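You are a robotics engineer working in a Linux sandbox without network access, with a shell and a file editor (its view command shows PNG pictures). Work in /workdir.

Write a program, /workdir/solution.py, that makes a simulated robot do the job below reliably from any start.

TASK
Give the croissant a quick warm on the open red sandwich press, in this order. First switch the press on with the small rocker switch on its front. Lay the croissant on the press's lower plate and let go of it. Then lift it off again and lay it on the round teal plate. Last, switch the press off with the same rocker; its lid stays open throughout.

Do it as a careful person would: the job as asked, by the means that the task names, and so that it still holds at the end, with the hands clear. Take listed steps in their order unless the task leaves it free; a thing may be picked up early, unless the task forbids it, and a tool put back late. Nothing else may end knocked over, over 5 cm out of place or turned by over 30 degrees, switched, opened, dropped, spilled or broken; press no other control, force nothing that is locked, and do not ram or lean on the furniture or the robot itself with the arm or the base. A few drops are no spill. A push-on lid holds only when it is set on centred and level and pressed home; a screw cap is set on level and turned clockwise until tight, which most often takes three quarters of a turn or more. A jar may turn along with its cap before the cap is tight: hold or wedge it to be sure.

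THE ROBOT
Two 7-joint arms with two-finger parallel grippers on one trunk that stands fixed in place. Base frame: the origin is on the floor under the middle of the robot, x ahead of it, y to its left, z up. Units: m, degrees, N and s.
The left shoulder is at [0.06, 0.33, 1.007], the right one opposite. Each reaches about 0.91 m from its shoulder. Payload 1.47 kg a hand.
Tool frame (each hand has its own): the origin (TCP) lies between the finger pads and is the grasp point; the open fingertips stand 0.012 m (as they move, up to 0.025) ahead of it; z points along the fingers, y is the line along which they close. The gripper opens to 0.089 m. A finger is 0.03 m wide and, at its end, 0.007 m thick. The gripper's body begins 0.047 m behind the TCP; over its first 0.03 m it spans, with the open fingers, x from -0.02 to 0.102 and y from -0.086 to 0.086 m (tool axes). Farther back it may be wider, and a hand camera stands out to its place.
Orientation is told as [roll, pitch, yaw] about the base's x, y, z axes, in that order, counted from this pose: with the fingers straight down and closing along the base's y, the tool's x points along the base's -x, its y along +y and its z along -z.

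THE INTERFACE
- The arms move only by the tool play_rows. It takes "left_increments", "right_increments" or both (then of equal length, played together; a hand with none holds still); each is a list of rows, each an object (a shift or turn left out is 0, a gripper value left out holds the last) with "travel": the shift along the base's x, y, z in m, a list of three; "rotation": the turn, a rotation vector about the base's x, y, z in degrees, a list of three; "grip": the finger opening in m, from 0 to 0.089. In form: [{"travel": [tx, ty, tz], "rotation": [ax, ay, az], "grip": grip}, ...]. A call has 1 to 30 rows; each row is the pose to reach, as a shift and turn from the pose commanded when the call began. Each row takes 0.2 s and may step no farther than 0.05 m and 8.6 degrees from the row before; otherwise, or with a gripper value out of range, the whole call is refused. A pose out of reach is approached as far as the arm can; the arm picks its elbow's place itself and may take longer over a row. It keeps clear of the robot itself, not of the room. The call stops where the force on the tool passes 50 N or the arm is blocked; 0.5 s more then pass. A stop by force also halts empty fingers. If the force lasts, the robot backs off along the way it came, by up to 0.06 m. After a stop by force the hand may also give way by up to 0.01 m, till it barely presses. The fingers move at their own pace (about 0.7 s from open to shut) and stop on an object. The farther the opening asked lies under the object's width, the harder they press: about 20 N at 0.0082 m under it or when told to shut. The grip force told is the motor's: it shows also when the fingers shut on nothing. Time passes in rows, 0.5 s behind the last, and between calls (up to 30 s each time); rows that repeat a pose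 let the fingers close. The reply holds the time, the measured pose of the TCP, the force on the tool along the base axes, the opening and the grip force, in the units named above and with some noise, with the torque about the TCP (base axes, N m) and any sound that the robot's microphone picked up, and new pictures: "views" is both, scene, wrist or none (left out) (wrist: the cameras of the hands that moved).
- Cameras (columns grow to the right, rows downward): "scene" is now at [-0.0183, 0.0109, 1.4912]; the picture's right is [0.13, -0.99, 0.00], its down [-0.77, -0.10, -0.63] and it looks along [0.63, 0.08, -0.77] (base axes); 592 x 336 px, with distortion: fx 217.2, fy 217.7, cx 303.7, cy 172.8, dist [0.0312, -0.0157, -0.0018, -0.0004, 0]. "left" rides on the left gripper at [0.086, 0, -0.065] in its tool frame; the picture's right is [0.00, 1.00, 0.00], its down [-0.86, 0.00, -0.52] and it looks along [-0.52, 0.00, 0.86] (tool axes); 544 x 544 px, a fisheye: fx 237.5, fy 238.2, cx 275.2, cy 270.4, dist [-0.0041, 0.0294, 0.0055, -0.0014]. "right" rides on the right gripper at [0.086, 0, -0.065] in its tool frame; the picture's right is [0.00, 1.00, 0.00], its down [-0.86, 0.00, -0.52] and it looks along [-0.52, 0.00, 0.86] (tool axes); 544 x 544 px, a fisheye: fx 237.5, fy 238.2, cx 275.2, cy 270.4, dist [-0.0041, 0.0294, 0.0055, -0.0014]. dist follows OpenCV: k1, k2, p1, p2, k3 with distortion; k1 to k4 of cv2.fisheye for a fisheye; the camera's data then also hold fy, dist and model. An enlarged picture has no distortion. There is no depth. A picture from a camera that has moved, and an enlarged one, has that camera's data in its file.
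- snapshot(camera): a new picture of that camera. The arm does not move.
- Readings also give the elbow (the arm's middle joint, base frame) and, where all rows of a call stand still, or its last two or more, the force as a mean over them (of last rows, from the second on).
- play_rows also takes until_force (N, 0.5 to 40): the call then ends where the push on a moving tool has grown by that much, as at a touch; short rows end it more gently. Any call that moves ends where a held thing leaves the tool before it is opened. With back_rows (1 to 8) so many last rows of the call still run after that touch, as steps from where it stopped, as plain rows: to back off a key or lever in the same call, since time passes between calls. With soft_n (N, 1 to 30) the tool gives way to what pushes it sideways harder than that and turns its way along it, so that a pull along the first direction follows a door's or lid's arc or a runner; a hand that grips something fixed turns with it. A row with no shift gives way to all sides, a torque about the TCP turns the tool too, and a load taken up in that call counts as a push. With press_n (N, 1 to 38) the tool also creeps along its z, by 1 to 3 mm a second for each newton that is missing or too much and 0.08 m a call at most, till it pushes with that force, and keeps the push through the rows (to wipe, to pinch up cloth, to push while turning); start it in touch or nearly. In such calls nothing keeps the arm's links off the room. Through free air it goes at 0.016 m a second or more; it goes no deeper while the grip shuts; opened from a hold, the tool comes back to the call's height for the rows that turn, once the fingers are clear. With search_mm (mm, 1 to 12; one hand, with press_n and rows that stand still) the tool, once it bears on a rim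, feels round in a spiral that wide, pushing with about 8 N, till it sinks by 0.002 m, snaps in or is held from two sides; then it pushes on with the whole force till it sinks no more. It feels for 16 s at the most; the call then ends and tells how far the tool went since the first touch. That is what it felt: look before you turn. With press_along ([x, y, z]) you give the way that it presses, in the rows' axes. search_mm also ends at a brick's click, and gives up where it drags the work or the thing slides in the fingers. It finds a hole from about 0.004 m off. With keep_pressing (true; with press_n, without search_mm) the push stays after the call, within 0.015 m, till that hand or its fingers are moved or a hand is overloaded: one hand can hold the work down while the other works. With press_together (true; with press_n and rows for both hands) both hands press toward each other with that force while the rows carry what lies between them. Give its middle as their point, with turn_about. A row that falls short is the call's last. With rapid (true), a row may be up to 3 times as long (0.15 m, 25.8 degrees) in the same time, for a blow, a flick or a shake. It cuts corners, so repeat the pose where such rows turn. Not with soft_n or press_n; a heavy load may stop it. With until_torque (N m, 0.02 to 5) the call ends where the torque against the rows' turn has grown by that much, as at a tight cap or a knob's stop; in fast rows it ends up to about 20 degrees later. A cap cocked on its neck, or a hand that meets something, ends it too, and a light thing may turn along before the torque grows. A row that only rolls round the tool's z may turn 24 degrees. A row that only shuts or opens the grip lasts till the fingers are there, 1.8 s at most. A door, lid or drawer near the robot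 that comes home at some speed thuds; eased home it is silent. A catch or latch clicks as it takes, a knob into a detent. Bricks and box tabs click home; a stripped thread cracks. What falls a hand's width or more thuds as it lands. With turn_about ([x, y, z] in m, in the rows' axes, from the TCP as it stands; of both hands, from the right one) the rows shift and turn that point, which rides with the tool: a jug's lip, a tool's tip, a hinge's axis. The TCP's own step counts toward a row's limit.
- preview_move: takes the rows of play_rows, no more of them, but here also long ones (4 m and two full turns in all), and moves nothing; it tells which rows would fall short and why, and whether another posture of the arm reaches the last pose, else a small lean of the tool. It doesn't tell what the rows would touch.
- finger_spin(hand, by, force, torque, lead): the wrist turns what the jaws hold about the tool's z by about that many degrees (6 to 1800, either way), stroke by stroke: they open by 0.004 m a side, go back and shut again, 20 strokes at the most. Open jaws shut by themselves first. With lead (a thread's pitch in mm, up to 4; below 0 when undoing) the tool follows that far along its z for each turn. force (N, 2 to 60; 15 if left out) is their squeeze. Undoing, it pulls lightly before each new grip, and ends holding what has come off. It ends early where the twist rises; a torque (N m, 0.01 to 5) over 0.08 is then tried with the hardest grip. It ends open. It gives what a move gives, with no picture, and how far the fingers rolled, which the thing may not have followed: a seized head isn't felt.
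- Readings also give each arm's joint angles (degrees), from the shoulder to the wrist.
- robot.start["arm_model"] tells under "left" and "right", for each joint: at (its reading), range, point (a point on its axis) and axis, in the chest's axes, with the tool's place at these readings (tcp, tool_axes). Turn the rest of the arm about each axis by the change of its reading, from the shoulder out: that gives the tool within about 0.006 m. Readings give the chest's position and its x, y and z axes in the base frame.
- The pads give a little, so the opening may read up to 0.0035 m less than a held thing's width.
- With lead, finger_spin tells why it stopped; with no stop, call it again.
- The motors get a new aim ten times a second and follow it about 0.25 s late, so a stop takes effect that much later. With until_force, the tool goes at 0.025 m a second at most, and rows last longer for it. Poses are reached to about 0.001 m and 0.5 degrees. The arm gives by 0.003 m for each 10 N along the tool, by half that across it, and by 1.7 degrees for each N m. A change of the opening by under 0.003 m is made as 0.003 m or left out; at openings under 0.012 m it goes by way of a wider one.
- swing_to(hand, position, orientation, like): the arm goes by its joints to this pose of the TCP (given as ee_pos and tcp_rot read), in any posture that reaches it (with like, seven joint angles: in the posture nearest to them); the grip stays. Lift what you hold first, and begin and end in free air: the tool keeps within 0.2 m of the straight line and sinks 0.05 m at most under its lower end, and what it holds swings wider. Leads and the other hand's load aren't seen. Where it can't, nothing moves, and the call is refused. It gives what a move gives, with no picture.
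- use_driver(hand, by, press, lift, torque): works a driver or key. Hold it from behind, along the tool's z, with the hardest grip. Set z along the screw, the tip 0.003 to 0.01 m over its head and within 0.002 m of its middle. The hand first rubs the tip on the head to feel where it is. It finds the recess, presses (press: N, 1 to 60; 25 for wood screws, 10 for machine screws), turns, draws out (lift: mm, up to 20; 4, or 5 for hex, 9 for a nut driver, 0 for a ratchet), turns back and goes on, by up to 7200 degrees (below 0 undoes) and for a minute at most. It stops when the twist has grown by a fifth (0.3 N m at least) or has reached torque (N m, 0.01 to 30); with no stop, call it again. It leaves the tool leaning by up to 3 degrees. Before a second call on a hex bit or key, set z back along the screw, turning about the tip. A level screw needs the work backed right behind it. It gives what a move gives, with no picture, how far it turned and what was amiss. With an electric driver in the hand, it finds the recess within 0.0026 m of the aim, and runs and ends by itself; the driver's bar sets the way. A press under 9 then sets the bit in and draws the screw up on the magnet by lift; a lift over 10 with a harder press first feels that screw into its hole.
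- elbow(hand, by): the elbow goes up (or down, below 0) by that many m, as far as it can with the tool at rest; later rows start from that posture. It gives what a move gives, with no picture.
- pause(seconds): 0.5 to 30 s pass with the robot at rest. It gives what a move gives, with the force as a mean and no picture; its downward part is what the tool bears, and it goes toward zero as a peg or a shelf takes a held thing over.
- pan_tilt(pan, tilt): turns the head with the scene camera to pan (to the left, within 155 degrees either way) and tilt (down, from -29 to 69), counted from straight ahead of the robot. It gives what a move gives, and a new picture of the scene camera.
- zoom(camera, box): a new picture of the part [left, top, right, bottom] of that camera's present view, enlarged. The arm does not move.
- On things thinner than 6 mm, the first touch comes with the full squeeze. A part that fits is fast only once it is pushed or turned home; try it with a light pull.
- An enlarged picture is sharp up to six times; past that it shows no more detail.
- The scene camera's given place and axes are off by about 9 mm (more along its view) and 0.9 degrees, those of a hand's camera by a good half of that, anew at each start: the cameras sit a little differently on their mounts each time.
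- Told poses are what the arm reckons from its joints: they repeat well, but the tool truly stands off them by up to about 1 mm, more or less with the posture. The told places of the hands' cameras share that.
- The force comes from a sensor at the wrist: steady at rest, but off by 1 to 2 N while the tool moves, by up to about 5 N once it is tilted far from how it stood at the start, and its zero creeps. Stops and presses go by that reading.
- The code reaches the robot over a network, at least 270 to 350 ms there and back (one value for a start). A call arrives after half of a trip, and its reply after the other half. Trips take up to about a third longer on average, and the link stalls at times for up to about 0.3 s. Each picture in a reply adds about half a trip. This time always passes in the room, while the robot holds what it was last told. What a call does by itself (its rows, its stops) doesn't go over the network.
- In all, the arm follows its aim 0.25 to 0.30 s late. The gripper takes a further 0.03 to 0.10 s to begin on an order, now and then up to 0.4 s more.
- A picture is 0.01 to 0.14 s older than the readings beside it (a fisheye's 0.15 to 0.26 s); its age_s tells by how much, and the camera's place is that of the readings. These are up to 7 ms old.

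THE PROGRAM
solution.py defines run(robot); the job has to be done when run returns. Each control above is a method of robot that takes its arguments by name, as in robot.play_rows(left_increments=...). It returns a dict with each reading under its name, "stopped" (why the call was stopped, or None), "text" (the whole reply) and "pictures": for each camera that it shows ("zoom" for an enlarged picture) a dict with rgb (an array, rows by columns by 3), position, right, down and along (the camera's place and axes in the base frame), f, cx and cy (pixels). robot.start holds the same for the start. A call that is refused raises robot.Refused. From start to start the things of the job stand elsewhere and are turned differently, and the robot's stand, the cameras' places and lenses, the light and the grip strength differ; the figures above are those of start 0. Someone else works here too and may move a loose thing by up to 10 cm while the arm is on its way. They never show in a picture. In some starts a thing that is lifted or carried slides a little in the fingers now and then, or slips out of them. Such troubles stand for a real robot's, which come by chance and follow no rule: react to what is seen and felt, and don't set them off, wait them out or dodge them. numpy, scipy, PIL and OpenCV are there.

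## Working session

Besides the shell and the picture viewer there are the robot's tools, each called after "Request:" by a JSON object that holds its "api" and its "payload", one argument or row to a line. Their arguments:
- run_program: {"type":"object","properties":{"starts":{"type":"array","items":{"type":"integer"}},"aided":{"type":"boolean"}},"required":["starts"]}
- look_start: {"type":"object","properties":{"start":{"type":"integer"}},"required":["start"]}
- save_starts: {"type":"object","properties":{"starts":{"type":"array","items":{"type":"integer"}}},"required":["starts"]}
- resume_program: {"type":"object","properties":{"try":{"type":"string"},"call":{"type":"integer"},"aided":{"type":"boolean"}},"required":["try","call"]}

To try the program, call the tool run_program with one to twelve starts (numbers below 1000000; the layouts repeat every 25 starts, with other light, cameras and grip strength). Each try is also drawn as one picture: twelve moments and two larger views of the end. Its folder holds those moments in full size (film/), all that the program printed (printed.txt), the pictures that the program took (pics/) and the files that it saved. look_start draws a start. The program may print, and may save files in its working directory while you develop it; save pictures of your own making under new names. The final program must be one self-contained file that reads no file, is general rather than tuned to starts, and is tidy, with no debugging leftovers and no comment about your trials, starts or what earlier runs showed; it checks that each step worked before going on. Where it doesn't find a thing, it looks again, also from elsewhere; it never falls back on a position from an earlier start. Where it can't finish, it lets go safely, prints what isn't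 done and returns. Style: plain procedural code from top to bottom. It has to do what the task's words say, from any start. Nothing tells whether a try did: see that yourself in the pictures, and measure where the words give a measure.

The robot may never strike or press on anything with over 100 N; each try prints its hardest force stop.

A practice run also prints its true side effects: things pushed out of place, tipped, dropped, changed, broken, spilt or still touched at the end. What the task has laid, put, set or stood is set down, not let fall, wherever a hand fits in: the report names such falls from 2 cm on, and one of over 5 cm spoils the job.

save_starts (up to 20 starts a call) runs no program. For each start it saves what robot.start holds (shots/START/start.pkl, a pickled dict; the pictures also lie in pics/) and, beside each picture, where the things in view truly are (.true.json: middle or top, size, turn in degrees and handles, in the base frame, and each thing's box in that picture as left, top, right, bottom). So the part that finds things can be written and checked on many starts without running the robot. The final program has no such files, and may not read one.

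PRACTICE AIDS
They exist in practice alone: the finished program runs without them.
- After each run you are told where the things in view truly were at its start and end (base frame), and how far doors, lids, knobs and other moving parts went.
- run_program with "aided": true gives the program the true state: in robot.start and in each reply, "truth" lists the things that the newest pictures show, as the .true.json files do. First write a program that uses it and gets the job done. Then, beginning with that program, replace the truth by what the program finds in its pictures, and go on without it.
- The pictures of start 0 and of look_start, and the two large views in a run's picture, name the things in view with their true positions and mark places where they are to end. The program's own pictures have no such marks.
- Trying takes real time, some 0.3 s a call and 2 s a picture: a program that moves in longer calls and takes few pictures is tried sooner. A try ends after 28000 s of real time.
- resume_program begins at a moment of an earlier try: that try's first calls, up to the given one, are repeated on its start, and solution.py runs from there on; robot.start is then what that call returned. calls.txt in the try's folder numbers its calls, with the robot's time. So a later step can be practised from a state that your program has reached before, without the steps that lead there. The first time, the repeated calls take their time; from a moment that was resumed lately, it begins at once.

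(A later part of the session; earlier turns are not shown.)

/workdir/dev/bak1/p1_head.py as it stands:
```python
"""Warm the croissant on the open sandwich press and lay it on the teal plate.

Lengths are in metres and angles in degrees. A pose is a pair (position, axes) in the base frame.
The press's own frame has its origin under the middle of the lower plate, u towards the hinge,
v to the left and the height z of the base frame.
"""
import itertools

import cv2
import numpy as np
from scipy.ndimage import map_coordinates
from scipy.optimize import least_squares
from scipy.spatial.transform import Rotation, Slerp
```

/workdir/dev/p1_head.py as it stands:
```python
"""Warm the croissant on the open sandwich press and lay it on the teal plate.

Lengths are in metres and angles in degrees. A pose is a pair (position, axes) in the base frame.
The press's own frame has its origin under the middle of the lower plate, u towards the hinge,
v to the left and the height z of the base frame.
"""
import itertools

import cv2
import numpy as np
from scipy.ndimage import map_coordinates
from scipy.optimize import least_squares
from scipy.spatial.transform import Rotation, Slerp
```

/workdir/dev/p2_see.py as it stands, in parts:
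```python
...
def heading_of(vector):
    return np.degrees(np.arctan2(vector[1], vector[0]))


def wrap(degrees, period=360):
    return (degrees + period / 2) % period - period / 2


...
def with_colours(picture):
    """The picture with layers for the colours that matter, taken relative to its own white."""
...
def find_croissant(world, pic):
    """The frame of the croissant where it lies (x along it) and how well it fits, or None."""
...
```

```bash
cd /workdir/dev; cat p5_job.py; cat build.sh x6.py d_wrap.py summ.py hs.sh
```

```text
# ---------------------------------------------------------------- moving the croissant

def carrying_route(world, hand, grasp, start, goal):
    """A low route for the hand with the croissant in it, from a pose to just over a goal frame, or None."""
    pose = GRASPS['position'][grasp], GRASPS['axes'][grasp]
    balls = np.vstack([hand_balls(0.06), croissant_balls((to_frame(pose, np.zeros(3)), pose[1].T))])
    return find_route(world, hand, start, shifted(grasp_pose(goal, grasp), CARRY_HEIGHT * UP), balls, low=True)


def choose_transfer(world, goals):
    """The best (hand, grasp, goal frame) that the arm can carry out from where it is, or None."""
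    for _, hand, grasp, goal in transfer_options(world, world['croissant'], goals)[:25]:
        make_way_for(world, hand)
        set_fingers(world, hand, OPEN)
        taking = grasp_pose(world['croissant'], grasp)
        approach = free_route(world, hand, grasp_pose(world['croissant'], grasp, HOVER))
        carry = carrying_route(world, hand, grasp, shifted(taking, CARRY_HEIGHT * UP), goal)
        leaving = [grasp_pose(goal, grasp), grasp_pose(goal, grasp, HOVER)]
        if approach and carry and would_reach(world, hand, [*approach[1::2], taking, *carry[1::2], *leaving]):
            return hand, grasp, goal
    return None


def choose_goal(world, hand, grasp, goals):
    """The best goal frame that the hand can carry the croissant to as it holds it now, or None."""
    swivels = [degrees_between(grasp_pose(frame, grasp), pose_of(world, hand)) for frame in goals[0]]
    costs = grasp_costs(world, hand, goals[0], [grasp])[:, 0] + goals[1] + 0.2 * (np.array(swivels) / 90) ** 2
    for index in np.argsort(costs)[:min(6, np.isfinite(costs).sum())]:
        route = carrying_route(world, hand, grasp, pose_of(world, hand), goals[0][index])
        if route and would_reach(world, hand, [*route, grasp_pose(goals[0][index], grasp)]):
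            return goals[0][index]
    return None


def reach_round(world, hand, grasp):
    """Lowers the open fingers round the croissant by stages, and after each checks that it still lies in between."""
    expected = world['croissant']
    if not note_loose_things(world, look(world, hand)) or not is_near(world['croissant'], expected, 0.03, 20):
        return False
    for out, step in ((0.04, 0.003), (0.02, GENTLE_STEP), (0.0, GENTLE_STEP)):
        expected = world['croissant']
        if not np.isfinite(grasp_costs(world, hand, [expected], [grasp])[0, 0]):
            return False
        if not follow(world, hand, [grasp_pose(expected, grasp, out)], step, until_force=2.5):
            return False
        seen = note_croissant(world, track_croissant(look(world, hand), expected))
        if not seen or not is_near(world['croissant'], expected, 0.008, 12):
            return False
    return True


def is_holding(world, hand):
    """Soft food springs back against the fingers for as long as it is between them."""
    return world['readings'][f'{hand}_gripper_force'] > 1


def squeeze(world, hand, grasp):
    """Closes the fingers to a soft hold, till they have come to rest. False if nothing is between them."""
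    set_fingers(world, hand, GRASPS['hold'][grasp])
    for _ in range(5):
        width = world['readings'][f'{hand}_gripper_width']
        stopped = order(world, 'pause', seconds=0.5)['stopped']
        if not stopped and abs(world['readings'][f'{hand}_gripper_width'] - width) < 0.001:
            break
    return is_holding(world, hand)


def lift(world, hand):
    """Raises the croissant off what it lies on. True if it is still in the fingers."""
    raised = shifted(pose_of(world, hand), CARRY_HEIGHT * UP)
    for _ in range(3):
        if follow(world, hand, [raised], 0.005) or not is_holding(world, hand):
            break
    return is_holding(world, hand)


def carry_to(world, hand, grasp, goal, goals_of):
    """Carries the croissant to just over its goal, and on to a new goal if the teal plate is no longer where it was."""
    for _ in range(4):
        route = carrying_route(world, hand, grasp, pose_of(world, hand), goal)
        arrived = route is not None and follow(world, hand, route, CARRY_STEP)
        if not is_holding(world, hand):
            return
        if np.linalg.norm((goal[0] - world['plate'])[:2]) < PLATE_RADIUS:
            for camera in (hand, other(hand), 'scene'):
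                if note_plate(world, find_plate(look(world, camera))):
                    break
            arrived = arrived and np.linalg.norm((goal[0] - world['plate'])[:2]) < 0.01
        if arrived:
            return
        goals = goals_of(world)
        goal = choose_goal(world, hand, grasp, goals) or choose_goal(world, hand, grasp, stopovers(world, goals))
        if goal is None:
            return


def set_down(world, hand, grasp):
    """Lowers the croissant straight down till the surface takes its weight. False if it has left the fingers."""
    pose = pose_of(world, hand)
    middle = pose[0] - pose[1] @ GRASPS['axes'][grasp].T @ GRASPS['position'][grasp]
    end = shifted(pose, (support_height(world, middle) + CROISSANT_HALF_HEIGHT - 0.002 - middle[2]) * UP)
    for force in (1.8, 3):
        if is_holding(world, hand) and pose_of(world, hand)[0][2] > end[0][2] + 0.008:
            follow(world, hand, [end], GENTLE_STEP, until_force=force)
    return is_holding(world, hand)


def let_go(world, hand, grasp):
    """Opens the fingers and draws them out along the way that this grasp comes in."""
    set_fingers(world, hand, OPEN)
    pose = pose_of(world, hand)
    follow(world, hand, [shifted(pose, HOVER * pose[1] @ GRASPS['axes'][grasp].T @ GRASPS['out'][grasp])], 0.008)


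def push_clear(world):
    """Pushes a croissant that lies too close to the press for a grasp away from it. False if it lies elsewhere."""
    middle = to_frame(world['press'], world['croissant'][0])
    offset = middle - np.clip(middle, [PRESS_FRONT, -PRESS_SIDE, 0], [1, PRESS_SIDE, 2])
    distance = np.linalg.norm(offset)
    if not 0.01 < distance < 0.065:
        return False
    away = offset / distance
    gap = middle - min(distance + 0.002, 0.04) * away
    pusher = choose_pusher(world, LOWEST_EDGE, gap + 0.045 * UP)
    if pusher is None:
        return False
    hand, tilt = pusher
    make_way_for(world, hand)
    set_fingers(world, hand, 0)
    if go_to(world, hand, pushing_pose(world, tilt, LOWEST_EDGE, gap + HOVER * UP)):
        follow(world, hand, [pushing_pose(world, tilt, LOWEST_EDGE, gap)], GENTLE_STEP, until_force=2)
        push = world['press'][1] @ away * (0.075 - distance) + 0.001 * UP
        follow(world, hand, [shifted(pose_of(world, hand), push)], GENTLE_STEP, until_force=4)
        follow(world, hand, [shifted(pose_of(world, hand), HOVER * UP)], 0.008)
    set_fingers(world, hand, OPEN)
    find_again(world, hand)
    return True


def transfer(world, goals_of):
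    """One go at moving the croissant to the best of some goals, or else to a place from where that can be done.

    True if the fingers set it down and it was then found again.
    """
    goals = goals_of(world)
    choice = choose_transfer(world, goals) or choose_transfer(world, stopovers(world, goals))
    if choice is None:
        if not push_clear(world):
            world['croissant'] = None
            survey(world)
        return False
    hand, grasp, goal = choice
    laid = False
    if go_to(world, hand, grasp_pose(world['croissant'], grasp, HOVER)):
        hovering = pose_of(world, hand)
        if reach_round(world, hand, grasp) and squeeze(world, hand, grasp):
            if lift(world, hand):
                carry_to(world, hand, grasp, goal, goals_of)
            laid = set_down(world, hand, grasp)
            let_go(world, hand, grasp)
        else:
            set_fingers(world, hand, OPEN)
            follow(world, hand, [hovering], 0.008)
    return find_again(world, hand) and laid


def on_grill(world):
    u, v, _ = to_frame(world['press'], world['croissant'][0])
    return abs(u) < GRILL_HALF[0] - 0.04 and abs(v) < GRILL_HALF[1] - 0.05 and lies_flat(world, world['croissant'])


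def on_plate(world):
    return np.linalg.norm((world['croissant'][0] - world['plate'])[:2]) < 0.025


def lay_croissant(world, goals_of, is_there):
    """Moves the croissant till it is seen to lie at its goal, set down there by the fingers."""
    for _ in range(10):
        if world['croissant'] is None:
            break
        if transfer(world, goals_of) and is_there(world):
            return True
    return False


# ---------------------------------------------------------------- the rocker switch

def push_rocker(world, hand, tilt, spot, force):
    """Lowers the shut fingertips to a spot in front of the rocker, pushes till the force has grown, and withdraws."""
    before = pushing_pose(world, tilt, LEADING_EDGE, spot)
    above = shifted(before, HOVER * UP)
    set_fingers(world, hand, 0)
    if not go_to(world, hand, above):
        return
    if follow(world, hand, [before], 0.002, until_force=2.5):
        depths = [*np.arange(0.001, 0.0245, 0.001), 0.02, 0.016]
        poses = [shifted(before, depth * world['press'][1][:, 0]) for depth in depths]
        order(world, 'play_rows', **rows_for(world, hand, poses), until_force=force, back_rows=2)
        follow(world, hand, [before], 0.005)
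    follow(world, hand, [above], 0.01)


def switch_press(world, on):
    """Pushes the rocker's lower half for on or its upper half for off, firmer each time, till the pilot lamp agrees."""
    height = ROCKER_MIDDLE + (-ROCKER_LEVER if on else ROCKER_LEVER)
    for force, aside in ((12, 0), (16, 0), (16, 0.003), (16, -0.003), (25, 0), (38, 0)):
        spot = np.array([ROCKER_FACE - 0.008, world['rocker'] + aside, height])
        pusher = choose_pusher(world, LEADING_EDGE, spot)
        if pusher is None:
            if world['croissant'] is None:
                return False
            transfer(world, lambda now: stopovers(now, grill_goals(now)))
            continue
        hand, tilt = pusher
        if inspect_press(world, hand, world['rocker'] + 0.02) and choose_pusher(world, LEADING_EDGE, spot):
            spot[1] = world['rocker'] + aside
            push_rocker(world, hand, tilt, spot, force)
        pic = inspect_press(world, hand, world['rocker'] + 0.02)
        if pic and (lamp_glow(pic, world['press'], world['rocker']) > LAMP_LIT) == on:
            return True
    return False


# ---------------------------------------------------------------- the job

def warm_and_serve(world):
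    """The steps between switching on and switching off. Gives those that aren't done."""
    if not lay_croissant(world, grill_goals, on_grill):
        return ['warming the croissant on the press', 'laying it on the teal plate']
    order(world, 'pause', seconds=WARMING_SECONDS)
    if not lay_croissant(world, plate_goals, on_plate):
        return ['laying the croissant on the teal plate']
    return []


def run(robot):
    world = {'robot': robot, 'readings': robot.start, 'camera_shift': {hand: np.zeros(3) for hand in HANDS},
             'press': None, 'rocker': None, 'plate': None, 'croissant': None, 'neighbours': [], 'views': []}
    if not get_bearings(world):
        not_done = ['any step, as the press, its rocker, the croissant or the teal plate was not found']
    elif not switch_press(world, on=True):
        not_done = ['switching the press on, and all later steps']
    else:
        not_done = warm_and_serve(world)
        if not switch_press(world, on=False):
            not_done.append('switching the press off')
    for hand in HANDS:
        park(world, hand)
    if not_done:
        print('Not done: ' + '; '.join(not_done) + '.')
    else:
        print('The croissant was warmed and lies on the teal plate; the press is off.')
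#!/bin/sh
cd /workdir/dev
if [ "$1" = final ]; then cat p1_head.py p2_see.py p3_plan.py p4_move.py p5_job.py > ../solution.py
else cat p1_head.py p2_see.py p3_plan.py p4_move.py p5_job.py d_wrap.py $2 > ../solution.py; fi
python3 -m py_compile ../solution.py && wc -l ../solution.py

# test only: lets the croissant fall at a chosen point of a carry
import zlib
_carry = carry_to
FAKE = {}
def carry_to(world, hand, grasp, goal, goals_of):
    if not FAKE:
        rng = np.random.default_rng(zlib.crc32(world['robot'].start['pictures']['scene']['rgb'].tobytes()))
        FAKE.update(which=int(rng.integers(2)), at=rng.uniform(-0.012, 0.05), n=0)
    if FAKE['n'] == FAKE['which']:
        route = in_steps([pose_of(world, hand), *carrying_route(world, hand, grasp, pose_of(world, hand), goal)], 0.002)
        mids = np.array([to_frame(world['press'], p[0] - p[1] @ GRASPS['axes'][grasp].T @ GRASPS['position'][grasp]) for p in route])
        out = np.maximum(PRESS_FRONT - mids[:, 0], np.abs(mids[:, 1]) - PRESS_SIDE)
        i = int(np.argmin(np.abs(out - FAKE['at'])))
        log('FAKE SLIP', FAKE, mids[i])
        follow(world, hand, route[:i + 1], CARRY_STEP)
        set_fingers(world, hand, OPEN)
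        follow(world, hand, [shifted(pose_of(world, hand), 0.05 * UP)], CARRY_STEP)
        set_fingers(world, hand, SOFT_HOLD)
        FAKE['n'] += 1
        return
    FAKE['n'] += 1
    return _carry(world, hand, grasp, goal, goals_of)


# ======== development wrapper (not part of the final program)
import pickle, time, traceback, types
LOG = open('log.txt', 'w')
DATA = []
TRUTH = {}
DEPTH = [0]
W = [None]
def log(*a):
    print('  ' * DEPTH[0] + ' '.join(str(x) for x in a), file=LOG); LOG.flush()
def brief(x):
    if isinstance(x, dict):
        if 'rgb' in x: return 'pic'
        if 'robot' in x: return ''
        return '{' + ' '.join(f'{k}:{brief(v)}' for k, v in x.items()) + '}'
    if isinstance(x, tuple) and len(x) == 2 and getattr(x[1], 'shape', 0) == (3, 3):
        e = Rotation.from_matrix(x[1]).as_euler('ZYX', degrees=True)
        return f'<{np.round(x[0], 4).tolist()} {np.round(e).astype(int).tolist()}>'
    if isinstance(x, (list, tuple)):
        return f'[{len(x)}..{brief(x[-1])}]' if len(x) > 4 else '(' + ','.join(brief(v) for v in x) + ')'
    if isinstance(x, np.ndarray): return str(np.round(x, 4).tolist()) if x.size < 5 else 'arr'
    if isinstance(x, float): return f'{x:.4g}'
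    if callable(x): return x.__name__
    return str(x)
def traced(name, quiet=False):
    f = globals()[name]
    def g(*a, **k):
        if a and isinstance(a[0], dict) and 'robot' in a[0]: W[0] = a[0]
        if not quiet: log(name, *[brief(x) for x in a], *[f'{q}={brief(v)}' for q, v in k.items()])
        DEPTH[0] += 1
        t0 = time.process_time()
        try: r = f(*a, **k)
        finally: DEPTH[0] -= 1
        extra = ''
        if name in ('find_croissant', 'track_croissant') and r and 'croissant' in TRUTH:
            c = TRUTH['croissant']; extra = f"ERR {((r['frame'][0] - c['centre']) * 1000).round(1).tolist()} {wrap(heading_of(r['frame'][1][:, 0]) - c['yaw'], 180):.1f}"
        if name == 'find_plate' and r and 'teal plate' in TRUTH:
            extra = f"ERR {((r['middle'] - TRUTH['teal plate']['centre'])[:2] * 1000).round(1).tolist()}"
        if name == 'find_press' and r and 'second sandwich press plate' in TRUTH:
            extra = f"ERR {((r['frame'][0] - TRUTH['second sandwich press plate']['top'])[:2] * 1000).round(1).tolist()}"
        if name == 'choose_transfer' and r:
            extra = str(grid([0, 180], [0, 15, 25, 35, 42, 49, 55], [-27, -20, -10, 0, 10, 20, 27], [-20, -10, 0, 10, 20])[r[1]])
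        log(('' if quiet else '=> ') + name, brief(r), extra, f'({time.process_time() - t0:.1f}s)' if time.process_time() - t0 > 1.5 else '')
        return r
    g.__name__ = name
    globals()[name] = g
for _n in 'survey inspect_press choose_transfer reach_round squeeze lift push_clear carry_to set_down transfer lay_croissant push_rocker switch_press let_go find_again choose_goal'.split():
    if _n in globals(): traced(_n)
for _n in 'find_press find_rocker camera_shift lamp_glow find_plate find_croissant find_neighbour track_croissant go_to'.split():
    if _n in globals(): traced(_n, True)
def held(p, r):
    c = [t for t in r.get('truth', []) if t['name'] == 'croissant']
    if not c or np.linalg.norm(c[0]['centre'] - p[0]) > 0.13: return ''
    c = c[0]; h = turn('z', heading_of(p[1][:, 0] + p[1][:, 2]))
    return f"C{((c['centre'] - p[0]) @ h * 1000).round().astype(int).tolist()} y{c['yaw']:.0f} t{c.get('tilt')} foot{c['foot_top_z'][0]}"
class Proxy:
    def __init__(s, robot): s.r = robot; s.start = robot.start; s.Refused = robot.Refused; s.n = 0; s.last = dict(robot.start)
    def __getattr__(s, name):
        def call(**k):
            s.n += 1
            try: r = getattr(s.r, name)(**k)
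            except Exception as e:
                log(f'#{s.n} {name} REFUSED', str(e)[:300]); raise
            s.last.update(r)
            for t in r.get('truth', []): TRUTH[t['name']] = t
            hand = k.get('hand') or ('left' if 'left_increments' in k else 'right' if 'right_increments' in k else None)
            if name == 'pause': log(f"#{s.n} t{r['time_s']} pause", *[f"{h} {r[h + '_gripper_width']} {r[h + '_gripper_force']} {r.get(h + '_mean force')}" for h in HANDS if r[h + '_gripper_width'] < 0.08], r['stopped'] or '')
            elif name == 'preview_move':
                if 'would fall short' in r['text']: log(f'#{s.n} preview', r['text'][:260])
            elif hand:
                p = pose_of({'readings': s.last}, hand)
                heard = [l for l in r['text'].split('\n') if l.startswith('heard')]
                log(f"#{s.n} t{r['time_s']} {name} {hand} n{len(k.get(hand + '_increments', []))}", brief(p), 'F', r[hand + '_contact_force'], 'w', r[hand + '_gripper_width'], r[hand + '_gripper_force'],
                    'J', [round(j) for j in r[hand + '_joint angles'] + [1000 * e for e in r[hand + '_elbow']]], held(p, r), ('STOP ' + r['stopped'][:110]) if r['stopped'] else '', *heard)
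            for cam, pic in (r.get('pictures') or {}).items():
                log(f'#{s.n} picture {cam}')
                DATA.append({'n': s.n, 'cam': cam, 'pic': pic, 'truth': dict(TRUTH), 'stack': [f.name for f in traceback.extract_stack()],
                             'pose': pose_of({'readings': s.last}, cam) if cam in HANDS else None, 'width': s.last.get(cam + '_gripper_width'),
                             'world': {q: v for q, v in (W[0] or {}).items() if q not in ('robot', 'readings', 'views')}.copy() | {'camera_shift': dict((W[0] or {}).get('camera_shift', {}))}})
            return r
        return call
_run = run
def run(robot):
    for t in robot.start.get('truth', []): TRUTH[t['name']] = t
    try: _run(Proxy(robot))
    except Exception: log(traceback.format_exc()); raise
    finally: pickle.dump(DATA, open('data.pkl', 'wb'))
import sys,glob,re,os
for d in sorted(sum([glob.glob(f'/workdir/runs/{a}*') for a in sys.argv[1:]],[]),key=lambda d:(d.split('/')[-1][:3],int(d.split('start')[-1]))):
    L=open(d+'/log.txt').read()
    g=lambda p:re.findall(p,L)
    print(os.path.basename(d),'t',g(r' t(\d+)\.')[-1],'|',open(d+'/printed.txt').read().strip()[:18],'| push',len(g(r'\n\s*push_rocker')),'click',len(g('heard: .*click')),'lamp',[round(float(x),2) for x in g(r'lamp_glow (\S+)')],
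      '| tr',''.join(x[0] for x in g(r'=> transfer (\w+)')),[h[0]+re.sub(r'[ .]+',',',x.strip(' .')) for h,x in g(r'choose_transfer \((\w+),.*\[\s*\d+\.([^\]]*)\]')],
      '| rr',''.join(x[0] for x in g(r'=> reach_round (\w+)')),'| short',len(g('would fall short')),'goF',len(g('go_to False')),'ref',len(g('REFUSED')),'surv',len(g('=> survey')),'regoal',len(g('=> choose_goal')),
      '|',set(x[:50] for x in g(r'STOP [^:]*: (.*)') if 'force on the tool changed' not in x) or '',set(x for x in g(r'heard: (.*)') if x!='click') or '','TRACEBACK' if 'Traceback' in L else '')
#!/bin/sh
# compact in-hand history for all runs with this prefix
for d in $(ls /workdir/runs | grep "^$1"); do echo "== $d"; /workdir/dev/hl.sh $d | grep "^#" | grep -v pause | sed -E 's/<[^>]*>//; s/ t[0-9.]+ / /; s/ (left|right) / /; s/F \[[^,]*,[^,]*, /z/; s/\] w 0\.0/ w/; s/STOP row [0-9]+ : //; s/foot0?/f/; s/, /,/g; s/ y-?[0-9]+//' | cut -c1-70 | awk '{printf "%s | ", $0} END {print ""}' | sed -E 's/#[0-9]+ //g; s/  +/ /g' ; done
```

```bash
cd /workdir/dev; cat t_track.py; cat t_err.py; ls /workdir/runs | tail -30; nproc
```

```text
exec(open('p1_head.py').read()+open('p2_see.py').read())
import pickle,sys,glob
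for f in sorted(sum([glob.glob(f'../runs/{a}*/data.pkl') for a in sys.argv[1:]],[])):
  for d in pickle.load(open(f,'rb')):
    if d['cam']=='scene' or not ('reach_round' in d['stack'] or 'find_again' in d['stack']): continue
    pic=with_colours(d['pic']); pic['position']=pic['position']+d['pose'][1]@d['world']['camera_shift'][d['cam']]
    c=d['truth']['croissant']
    e=lambda r: r and (((r['frame'][0]-c['centre'])*1000).round(1).tolist(),round(wrap(heading_of(r['frame'][1][:,0])-c['yaw'],180),1),round(r['fit'],2))
    print(d['n'],round(d['pose'][0][2]-c['centre'][2],3),e(find_croissant(d['world'],pic)),e(track_croissant(pic,(np.array(c['centre'])+[.002,.002,0],turn('z',c['yaw']+2)))), (lambda p:p and (((p['middle']-d['truth']['teal plate']['centre'])*1000).round(1)[:2],p['fit']))(find_plate(pic)))
import glob,re,sys,numpy as np,json
rows={}
for d in sorted(sum([glob.glob(f'/workdir/runs/{a}*') for a in sys.argv[1:]],[])):
    for l in open(d+'/log.txt'):
        m=re.search(r'(find_croissant|track_croissant|find_plate|find_press) .*fit:([-\d.e]+).*ERR (\[[^\]]*\])( [-\d.]+)?',l)
        if m: rows.setdefault(m[1],[]).append((d.split('/')[-1],float(m[2]),np.array(json.loads(m[3])),float(m[4] or 0)))
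        m=re.search(r'(find_croissant|track_croissant|find_plate|find_press|find_rocker) None',l)
        if m: rows.setdefault(m[1]+' None',[]).append(d.split('/')[-1])
        m=re.search(r'camera_shift \{shift:(\[[^\]]*\]) fit:([\d.]+)',l)
        if m: rows.setdefault('shift',[]).append(json.loads(m[1])+[float(m[2])])
for k,v in rows.items():
    if 'None' in k: print(k,len(v)); continue
    if k=='shift':
        v=np.array(v); big=np.linalg.norm(v[:,:3],axis=1)>0.002; print('shift',v[big].mean(0).round(4),v[big].std(0).round(4),'minfit',v[:,3].min()); continue
    e=np.array([np.linalg.norm(x[2]) for x in v]); print(k,len(v),'pct',np.percentile(e,[50,90,99,100]).round(1),'mean',np.mean([x[2] for x in v],0).round(1),'minfit',min(x[1] for x in v))
    for x in sorted(v,key=lambda x:-np.linalg.norm(x[2]))[:6]: print('    ',x)
013_start72
014_start22
015_start22
016_start22
017_start72
018_start10
018_start11
018_start12
018_start14
018_start16
018_start2
018_start3
018_start4
018_start6
018_start7
018_start8
018_start9
019_start13
019_start15
019_start17
019_start18
019_start19
019_start20
019_start21
019_start22
019_start23
019_start24
020_start13
021_start13
022_start22
2
```

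```bash
cd /workdir/dev; cat > t_refit.py <<'E'
exec(open('p1_head.py').read()+open('p2_see.py').read())
import pickle,sys,glob
E=[];N=[]
for f in sorted(sum([glob.glob(f'../runs/{a}*/data.pkl') for a in sys.argv[1:]],[])):
  for d in pickle.load(open(f,'rb')):
    if d['world'].get('press') is None: continue
    if not any(s in d['stack'] for s in ('reach_round','find_again','inspect_press')): continue
    pic=with_colours(d['pic'])
    if d['cam']!='scene': pic['position']=pic['position']+d['pose'][1]@d['world']['camera_shift'][d['cam']]
    c=d['truth']['croissant']
    kind='rr' if 'reach_round' in d['stack'] else 'fa' if 'find_again' in d['stack'] else 'ins'
    r=find_croissant(d['world'],pic)
    tag=f.split('/')[2],d['n'],kind,d['cam']
    if r is None: N.append(tag)
    else: E.append((round(float(np.linalg.norm(r['frame'][0]-c['centre'])*1000),1),tag,round(r['fit'],2),round(wrap(heading_of(r['frame'][1][:,0])-c['yaw'],180),1)))
for k in ('rr','fa','ins'):
    e=[x for x in E if x[1][2]==k]
    print(k,len(e),np.percentile([x[0] for x in e],[50,90,99,100]),'None',[n[:2] for n in N if n[2]==k][:30] if k!='ins' else len([n for n in N if n[2]==k]))
    for x in sorted(e)[-6:]: print('   ',x)
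E
(python3 t_refit.py 018 > /tmp/a.txt &  python3 t_refit.py 019 > /tmp/b.txt; wait); cat /tmp/a.txt /tmp/b.txt
```

```text
rr 98 [1.45  2.4   3.603 3.7  ] None []
    (2.8, ('018_start6', 38, 'rr', 'right'), np.float64(0.89), np.float64(1.0))
    (2.9, ('018_start4', 40, 'rr', 'right'), np.float64(0.74), np.float64(-6.4))
    (3.0, ('018_start6', 64, 'rr', 'left'), np.float64(0.8), np.float64(1.0))
    (3.1, ('018_start2', 63, 'rr', 'left'), np.float64(0.87), np.float64(-0.2))
    (3.6, ('018_start9', 34, 'rr', 'right'), np.float64(0.83), np.float64(0.3))
    (3.7, ('018_start16', 62, 'rr', 'left'), np.float64(0.81), np.float64(1.8))
fa 26 [1.  2.  3.3 3.5] None []
    (1.5, ('018_start3', 68, 'fa', 'right'), np.float64(0.97), np.float64(0.2))
    (1.6, ('018_start16', 71, 'fa', 'left'), np.float64(0.98), np.float64(-0.3))
    (1.7, ('018_start12', 70, 'fa', 'right'), np.float64(1.0), np.float64(-0.1))
    (2.3, ('018_start12', 50, 'fa', 'right'), np.float64(0.94), np.float64(-0.2))
    (2.7, ('018_start6', 50, 'fa', 'right'), np.float64(1.0), np.float64(0.5))
    (3.5, ('018_start9', 36, 'fa', 'right'), np.float64(0.84), np.float64(0.4))
ins 62 [ 5.8   12.09  17.921 20.3  ] None 10
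    (12.3, ('018_start12', 73, 'ins', 'right'), np.float64(0.91), np.float64(-0.4))
    (12.9, ('018_start2', 92, 'ins', 'right'), np.float64(0.92), np.float64(2.1))
    (13.5, ('018_start2', 79, 'ins', 'right'), np.float64(0.94), np.float64(3.3))
    (15.0, ('018_start11', 30, 'ins', 'right'), np.float64(0.33), np.float64(3.1))
    (16.4, ('018_start12', 14, 'ins', 'right'), np.float64(1.0), np.float64(1.8))
    (20.3, ('018_start9', 93, 'ins', 'right'), np.float64(0.43), np.float64(-0.5))
rr 89 [ 1.7  3.   7.2 31.4] None []
    (3.2, ('019_start20', 67, 'rr', 'left'), np.float64(0.99), np.float64(1.6))
    (3.3, ('019_start20', 46, 'rr', 'right'), np.float64(0.82), np.float64(0.7))
    (3.4, ('019_start20', 40, 'rr', 'right'), np.float64(0.98), np.float64(-0.3))
    (3.5, ('019_start20', 69, 'rr', 'left'), np.float64(0.84), np.float64(1.5))
    (3.9, ('019_start18', 64, 'rr', 'left'), np.float64(0.78), np.float64(-0.4))
    (31.4, ('019_start18', 44, 'rr', 'left'), np.float64(0.8), np.float64(33.9))
fa 24 [1.5   2.51  2.954 3.   ] None []
    (2.2, ('019_start18', 73, 'fa', 'left'), np.float64(1.0), np.float64(-1.0))
    (2.3, ('019_start15', 36, 'fa', 'right'), np.float64(0.98), np.float64(0.3))
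    (2.3, ('019_start23', 41, 'fa', 'right'), np.float64(0.99), np.float64(0.5))
    (2.6, ('019_start20', 36, 'fa', 'right'), np.float64(0.99), np.float64(-0.3))
    (2.8, ('019_start18', 53, 'fa', 'left'), np.float64(0.95), np.float64(-0.9))
    (3.0, ('019_start23', 58, 'fa', 'right'), np.float64(0.98), np.float64(0.3))
ins 56 [ 7.   13.75 27.97 37.1 ] None 4
    (14.1, ('019_start23', 119, 'ins', 'right'), np.float64(0.36), np.float64(1.8))
    (14.2, ('019_start17', 78, 'ins', 'right'), np.float64(1.0), np.float64(1.1))
    (14.9, ('019_start23', 106, 'ins', 'right'), np.float64(0.36), np.float64(2.0))
    (17.1, ('019_start23', 14, 'ins', 'right'), np.float64(1.0), np.float64(-2.4))
    (20.5, ('019_start19', 8, 'ins', 'left'), np.float64(1.0), np.float64(-3.7))
    (37.1, ('019_start17', 91, 'ins', 'right'), np.float64(0.5), np.float64(-3.5))
```

Request:
{"api": "run_program", "payload": {
  "starts": [201,202,203,204,205,206],
  "aided": true
}}

```text
start 201: the program ran to its end; ended at 201 s after 105 calls; force stops 0; side effects: none; picture: runs/023_start201/film.png
truly, at the start (base frame, m): sandwich press switch middle [0.699, -0.16, 0.928], turned to -7.0 degrees (shut -7.0, open 7.0); croissant middle [0.795, -0.418, 0.927], turned 19.0 degrees; second sandwich press plate top [0.819, -0.05, 0.958], turned -90.0 degrees; teal plate middle [0.708, 0.237, 0.908], turned 10.0 degrees
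truly, at the end (base frame, m): sandwich press switch middle [0.699, -0.16, 0.928], turned to -7.0 degrees (shut -7.0, open 7.0); croissant middle [0.709, 0.235, 0.933], turned 40.0 degrees; second sandwich press plate top [0.819, -0.05, 0.958], turned -90.0 degrees; teal plate middle [0.708, 0.237, 0.908], turned 10.0 degrees; toaster browning dial middle [0.671, 0.42, 0.938], turned to 100.0 degrees (shut 0.0, open 250.0); toaster cancel button middle [0.675, 0.48, 0.938], slid to -0.0 (shut 0.0, open 0.002); mini oven door middle [0.697, -0.661, 1.043], turned to -0.0 degrees (shut 0.0, open 88.0); toaster lever middle [0.781, 0.45, 1.026], slid to -0.0 (shut 0.0, open 0.076)
truly, parts that move: sandwich press switch turns from -7 (shut) to 7 (open) degrees: -7 at the start, -7 to 7 on the way, -7 at the end; toaster browning dial turns from 0 (shut) to 250 (open) degrees: 100 at the start, 100 to 100 on the way, 100 at the end; toaster cancel button slides from 0 (shut) to 2 (open) mm: -0 at the start, -0 to -0 on the way, -0 at the end; toaster lever slides from 0 (shut) to 76 (open) mm: -0 at the start, -0 to -0 on the way, -0 at the end; mini oven door turns from 0 (shut) to 88 (open) degrees: -0 at the start, -0 to -0 on the way, -0 at the end; sandwich press plate turns from 0 (shut) to 100 (open) degrees: 100 at the start, 100 to 100 on the way, 100 at the end; utensil drawer slides from 0 (shut) to 420 (open) mm: 0 at the start, 0 to 0 on the way, 0 at the end; napkin drawer slides from 0 (shut) to 420 (open) mm: -0 at the start, -0 to -0 on the way, -0 at the end
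The croissant was warmed and lies on the teal plate; the press is off.

start 202: the program ran to its end; ended at 362 s after 211 calls; force stops 0; side effects: none; picture: runs/023_start202/film.png
truly, at the start (base frame, m): sandwich press switch middle [0.699, -0.16, 0.928], turned to -7.0 degrees (shut -7.0, open 7.0); croissant middle [0.595, -0.414, 0.927], turned 10.0 degrees; second sandwich press plate top [0.819, -0.05, 0.958], turned -90.0 degrees; teal plate middle [0.796, 0.243, 0.908], turned -99.0 degrees
truly, at the end (base frame, m): sandwich press switch middle [0.699, -0.16, 0.928], turned to -7.0 degrees (shut -7.0, open 7.0); croissant middle [0.804, -0.046, 0.99], turned -7.0 degrees; second sandwich press plate top [0.819, -0.05, 0.958], turned -90.0 degrees; teal plate middle [0.796, 0.243, 0.908], turned -99.0 degrees; toaster browning dial middle [0.671, 0.42, 0.938], turned to 100.0 degrees (shut 0.0, open 250.0); toaster cancel button middle [0.675, 0.48, 0.938], slid to -0.0 (shut 0.0, open 0.002); mini oven door middle [0.697, -0.661, 1.043], turned to -0.0 degrees (shut 0.0, open 88.0); toaster lever middle [0.781, 0.45, 1.026], slid to -0.0 (shut 0.0, open 0.076)
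truly, parts that move: sandwich press switch turns from -7 (shut) to 7 (open) degrees: -7 at the start, -7 to 7 on the way, -7 at the end; toaster browning dial turns from 0 (shut) to 250 (open) degrees: 100 at the start, 100 to 100 on the way, 100 at the end; toaster cancel button slides from 0 (shut) to 2 (open) mm: -0 at the start, -0 to -0 on the way, -0 at the end; toaster lever slides from 0 (shut) to 76 (open) mm: -0 at the start, -0 to -0 on the way, -0 at the end; mini oven door turns from 0 (shut) to 88 (open) degrees: -0 at the start, -0 to -0 on the way, -0 at the end; sandwich press plate turns from 0 (shut) to 100 (open) degrees: 100 at the start, 100 to 100 on the way, 100 at the end; utensil drawer slides from 0 (shut) to 420 (open) mm: 0 at the start, 0 to 0 on the way, 0 at the end
Not done: warming the croissant on the press; laying it on the teal plate.

start 203: the program ran to its end; ended at 278 s after 157 calls; force stops 0; side effects: treat croissant was dropped, not set down; croissant was let fall 7 cm into its place; picture: runs/023_start203/film.png
truly, at the start (base frame, m): sandwich press switch middle [0.699, -0.16, 0.928], turned to -7.0 degrees (shut -7.0, open 7.0); croissant middle [0.606, -0.274, 0.927], turned 58.0 degrees; second sandwich press plate top [0.819, -0.05, 0.958], turned -90.0 degrees; teal plate middle [0.676, 0.249, 0.908], turned 94.0 degrees
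truly, at the end (base frame, m): sandwich press switch middle [0.699, -0.16, 0.928], turned to -7.0 degrees (shut -7.0, open 7.0); croissant middle [0.718, 0.162, 0.932], turned 23.0 degrees; second sandwich press plate top [0.819, -0.05, 0.958], turned -90.0 degrees; teal plate middle [0.669, 0.269, 0.908], turned 96.0 degrees; toaster browning dial middle [0.672, 0.42, 0.938], turned to 100.0 degrees (shut 0.0, open 250.0); toaster cancel button middle [0.675, 0.48, 0.938], slid to -0.0 (shut 0.0, open 0.002); mini oven door middle [0.697, -0.661, 1.043], turned to -0.0 degrees (shut 0.0, open 88.0); toaster lever middle [0.781, 0.45, 1.026], slid to -0.0 (shut 0.0, open 0.076)
truly, parts that move: sandwich press switch turns from -7 (shut) to 7 (open) degrees: -7 at the start, -7 to 7 on the way, -7 at the end; toaster browning dial turns from 0 (shut) to 250 (open) degrees: 100 at the start, 100 to 100 on the way, 100 at the end; toaster cancel button slides from 0 (shut) to 2 (open) mm: -0 at the start, -0 to -0 on the way, -0 at the end; toaster lever slides from 0 (shut) to 76 (open) mm: -0 at the start, -0 to -0 on the way, -0 at the end; mini oven door turns from 0 (shut) to 88 (open) degrees: -0 at the start, -0 to -0 on the way, -0 at the end; sandwich press plate turns from 0 (shut) to 100 (open) degrees: 100 at the start, 100 to 100 on the way, 100 at the end; utensil drawer slides from 0 (shut) to 420 (open) mm: 0 at the start, 0 to 0 on the way, 0 at the end; napkin drawer slides from 0 (shut) to 420 (open) mm: -0 at the start, -0 to -0 on the way, -0 at the end
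Not done: laying the croissant on the teal plate.

start 204: the program ran to its end; ended at 222 s after 113 calls; force stops 0; side effects: none; picture: runs/023_start204/film.png
truly, at the start (base frame, m): sandwich press switch middle [0.699, -0.16, 0.928], turned to -7.0 degrees (shut -7.0, open 7.0); croissant middle [0.845, -0.263, 0.927], turned 1.0 degrees; second sandwich press plate top [0.819, -0.05, 0.958], turned -90.0 degrees; teal plate middle [0.777, 0.244, 0.908], turned -173.0 degrees
truly, at the end (base frame, m): sandwich press switch middle [0.699, -0.16, 0.928], turned to -7.0 degrees (shut -7.0, open 7.0); croissant middle [0.778, 0.241, 0.933], turned 9.0 degrees; second sandwich press plate top [0.819, -0.05, 0.958], turned -90.0 degrees; teal plate middle [0.777, 0.244, 0.908], turned -173.0 degrees; toaster browning dial middle [0.671, 0.42, 0.938], turned to 100.0 degrees (shut 0.0, open 250.0); toaster cancel button middle [0.675, 0.48, 0.938], slid to -0.0 (shut 0.0, open 0.002); mini oven door middle [0.697, -0.661, 1.043], turned to -0.0 degrees (shut 0.0, open 88.0); toaster lever middle [0.781, 0.45, 1.026], slid to -0.0 (shut 0.0, open 0.076)
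truly, parts that move: sandwich press switch turns from -7 (shut) to 7 (open) degrees: -7 at the start, -7 to 7 on the way, -7 at the end; toaster browning dial turns from 0 (shut) to 250 (open) degrees: 100 at the start, 100 to 100 on the way, 100 at the end; toaster lever slides from 0 (shut) to 76 (open) mm: -0 at the start, -0 to -0 on the way, -0 at the end; mini oven door turns from 0 (shut) to 88 (open) degrees: -0 at the start, -0 to -0 on the way, -0 at the end; toaster cancel button slides from 0 (shut) to 2 (open) mm: -0 at the start, -0 to -0 on the way, -0 at the end; sandwich press plate turns from 0 (shut) to 100 (open) degrees: 100 at the start, 100 to 100 on the way, 100 at the end; utensil drawer slides from 0 (shut) to 420 (open) mm: 0 at the start, 0 to 0 on the way, 0 at the end; napkin drawer slides from 0 (shut) to 420 (open) mm: -0 at the start, -0 to -0 on the way, -0 at the end
The croissant was warmed and lies on the teal plate; the press is off.

start 205: the program ran to its end; ended at 208 s after 116 calls; force stops 0; side effects: none; picture: runs/023_start205/film.png
truly, at the start (base frame, m): sandwich press switch middle [0.643, 0.346, 0.928], turned to -7.0 degrees (shut -7.0, open 7.0); croissant middle [0.755, 0.147, 0.927], turned 79.0 degrees; second sandwich press plate top [0.65, 0.508, 0.958], turned -45.0 degrees; teal plate middle [0.438, 0.705, 0.908], turned 46.0 degrees; toaster browning dial middle [0.213, 0.736, 0.938], turned to 100.0 degrees (shut 0.0, open 250.0); toaster lever middle [0.269, 0.835, 1.026], slid to -0.0 (shut 0.0, open 0.076); sandwich press middle [0.662, 0.52, 0.934], turned -45.0 degrees; toaster middle [0.291, 0.857, 0.995], turned -45.0 degrees; toaster cancel button middle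 [0.173, 0.781, 0.938], slid to -0.0 (shut 0.0, open 0.002); sandwich press plate middle [0.777, 0.636, 1.106], turned to 100.0 degrees (shut 0.0, open 100.0)
truly, at the end (base frame, m): sandwich press switch middle [0.591, 0.391, 0.928], turned to -7.0 degrees (shut -7.0, open 7.0); croissant middle [0.734, 0.386, 0.939], turned 156.0 degrees; second sandwich press plate top [0.63, 0.549, 0.958], turned -56.0 degrees; teal plate middle [0.435, 0.712, 0.908], turned 46.0 degrees; sandwich press middle [0.644, 0.559, 0.934], turned -56.0 degrees
truly, parts that move: sandwich press switch turns from -7 (shut) to 7 (open) degrees: -7 at the start, -7 to 7 on the way, -7 at the end; toaster browning dial turns from 0 (shut) to 250 (open) degrees: 100 at the start, 100 to 100 on the way, 100 at the end; toaster lever slides from 0 (shut) to 76 (open) mm: -0 at the start, -0 to -0 on the way, -0 at the end; toaster cancel button slides from 0 (shut) to 2 (open) mm: -0 at the start, -0 to -0 on the way, -0 at the end; sandwich press plate turns from 0 (shut) to 100 (open) degrees: 100 at the start, 100 to 100 on the way, 100 at the end; mini oven door turns from 0 (shut) to 88 (open) degrees: -0 at the start, -0 to -0 on the way, -0 at the end; utensil drawer slides from 0 (shut) to 420 (open) mm: 0 at the start, 0 to 0 on the way, 0 at the end
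Not done: warming the croissant on the press; laying it on the teal plate.

start 206: the program ran to its end; ended at 284 s after 145 calls; force stops 0; side effects: none; picture: runs/023_start206/film.png
truly, at the start (base frame, m): sandwich press switch middle [0.699, -0.16, 0.928], turned to -7.0 degrees (shut -7.0, open 7.0); croissant middle [0.739, -0.414, 0.927], turned 15.0 degrees; second sandwich press plate top [0.819, -0.05, 0.958], turned -90.0 degrees; teal plate middle [0.784, 0.242, 0.908], turned 87.0 degrees
truly, at the end (base frame, m): sandwich press switch middle [0.698, -0.148, 0.928], turned to -7.0 degrees (shut -7.0, open 7.0); croissant middle [0.787, 0.238, 0.935], turned -169.0 degrees; second sandwich press plate top [0.82, -0.041, 0.958], turned -91.0 degrees; teal plate middle [0.784, 0.242, 0.908], turned 87.0 degrees; toaster browning dial middle [0.671, 0.42, 0.938], turned to 100.0 degrees (shut 0.0, open 250.0); toaster cancel button middle [0.675, 0.48, 0.938], slid to -0.0 (shut 0.0, open 0.002); mini oven door middle [0.697, -0.661, 1.043], turned to -0.0 degrees (shut 0.0, open 88.0); toaster lever middle [0.781, 0.45, 1.026], slid to -0.0 (shut 0.0, open 0.076)
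truly, parts that move: sandwich press switch turns from -7 (shut) to 7 (open) degrees: -7 at the start, -7 to 7 on the way, -7 at the end; toaster browning dial turns from 0 (shut) to 250 (open) degrees: 100 at the start, 100 to 100 on the way, 100 at the end; toaster cancel button slides from 0 (shut) to 2 (open) mm: -0 at the start, -0 to -0 on the way, -0 at the end; toaster lever slides from 0 (shut) to 76 (open) mm: -0 at the start, -0 to -0 on the way, -0 at the end; mini oven door turns from 0 (shut) to 88 (open) degrees: -0 at the start, -0 to -0 on the way, -0 at the end; sandwich press plate turns from 0 (shut) to 100 (open) degrees: 100 at the start, 100 to 100 on the way, 100 at the end; utensil drawer slides from 0 (shut) to 420 (open) mm: 0 at the start, 0 to 0 on the way, 0 at the end; napkin drawer slides from 0 (shut) to 420 (open) mm: -0 at the start, -0 to -0 on the way, -0 at the end
The croissant was warmed and lies on the teal plate; the press is off.
```

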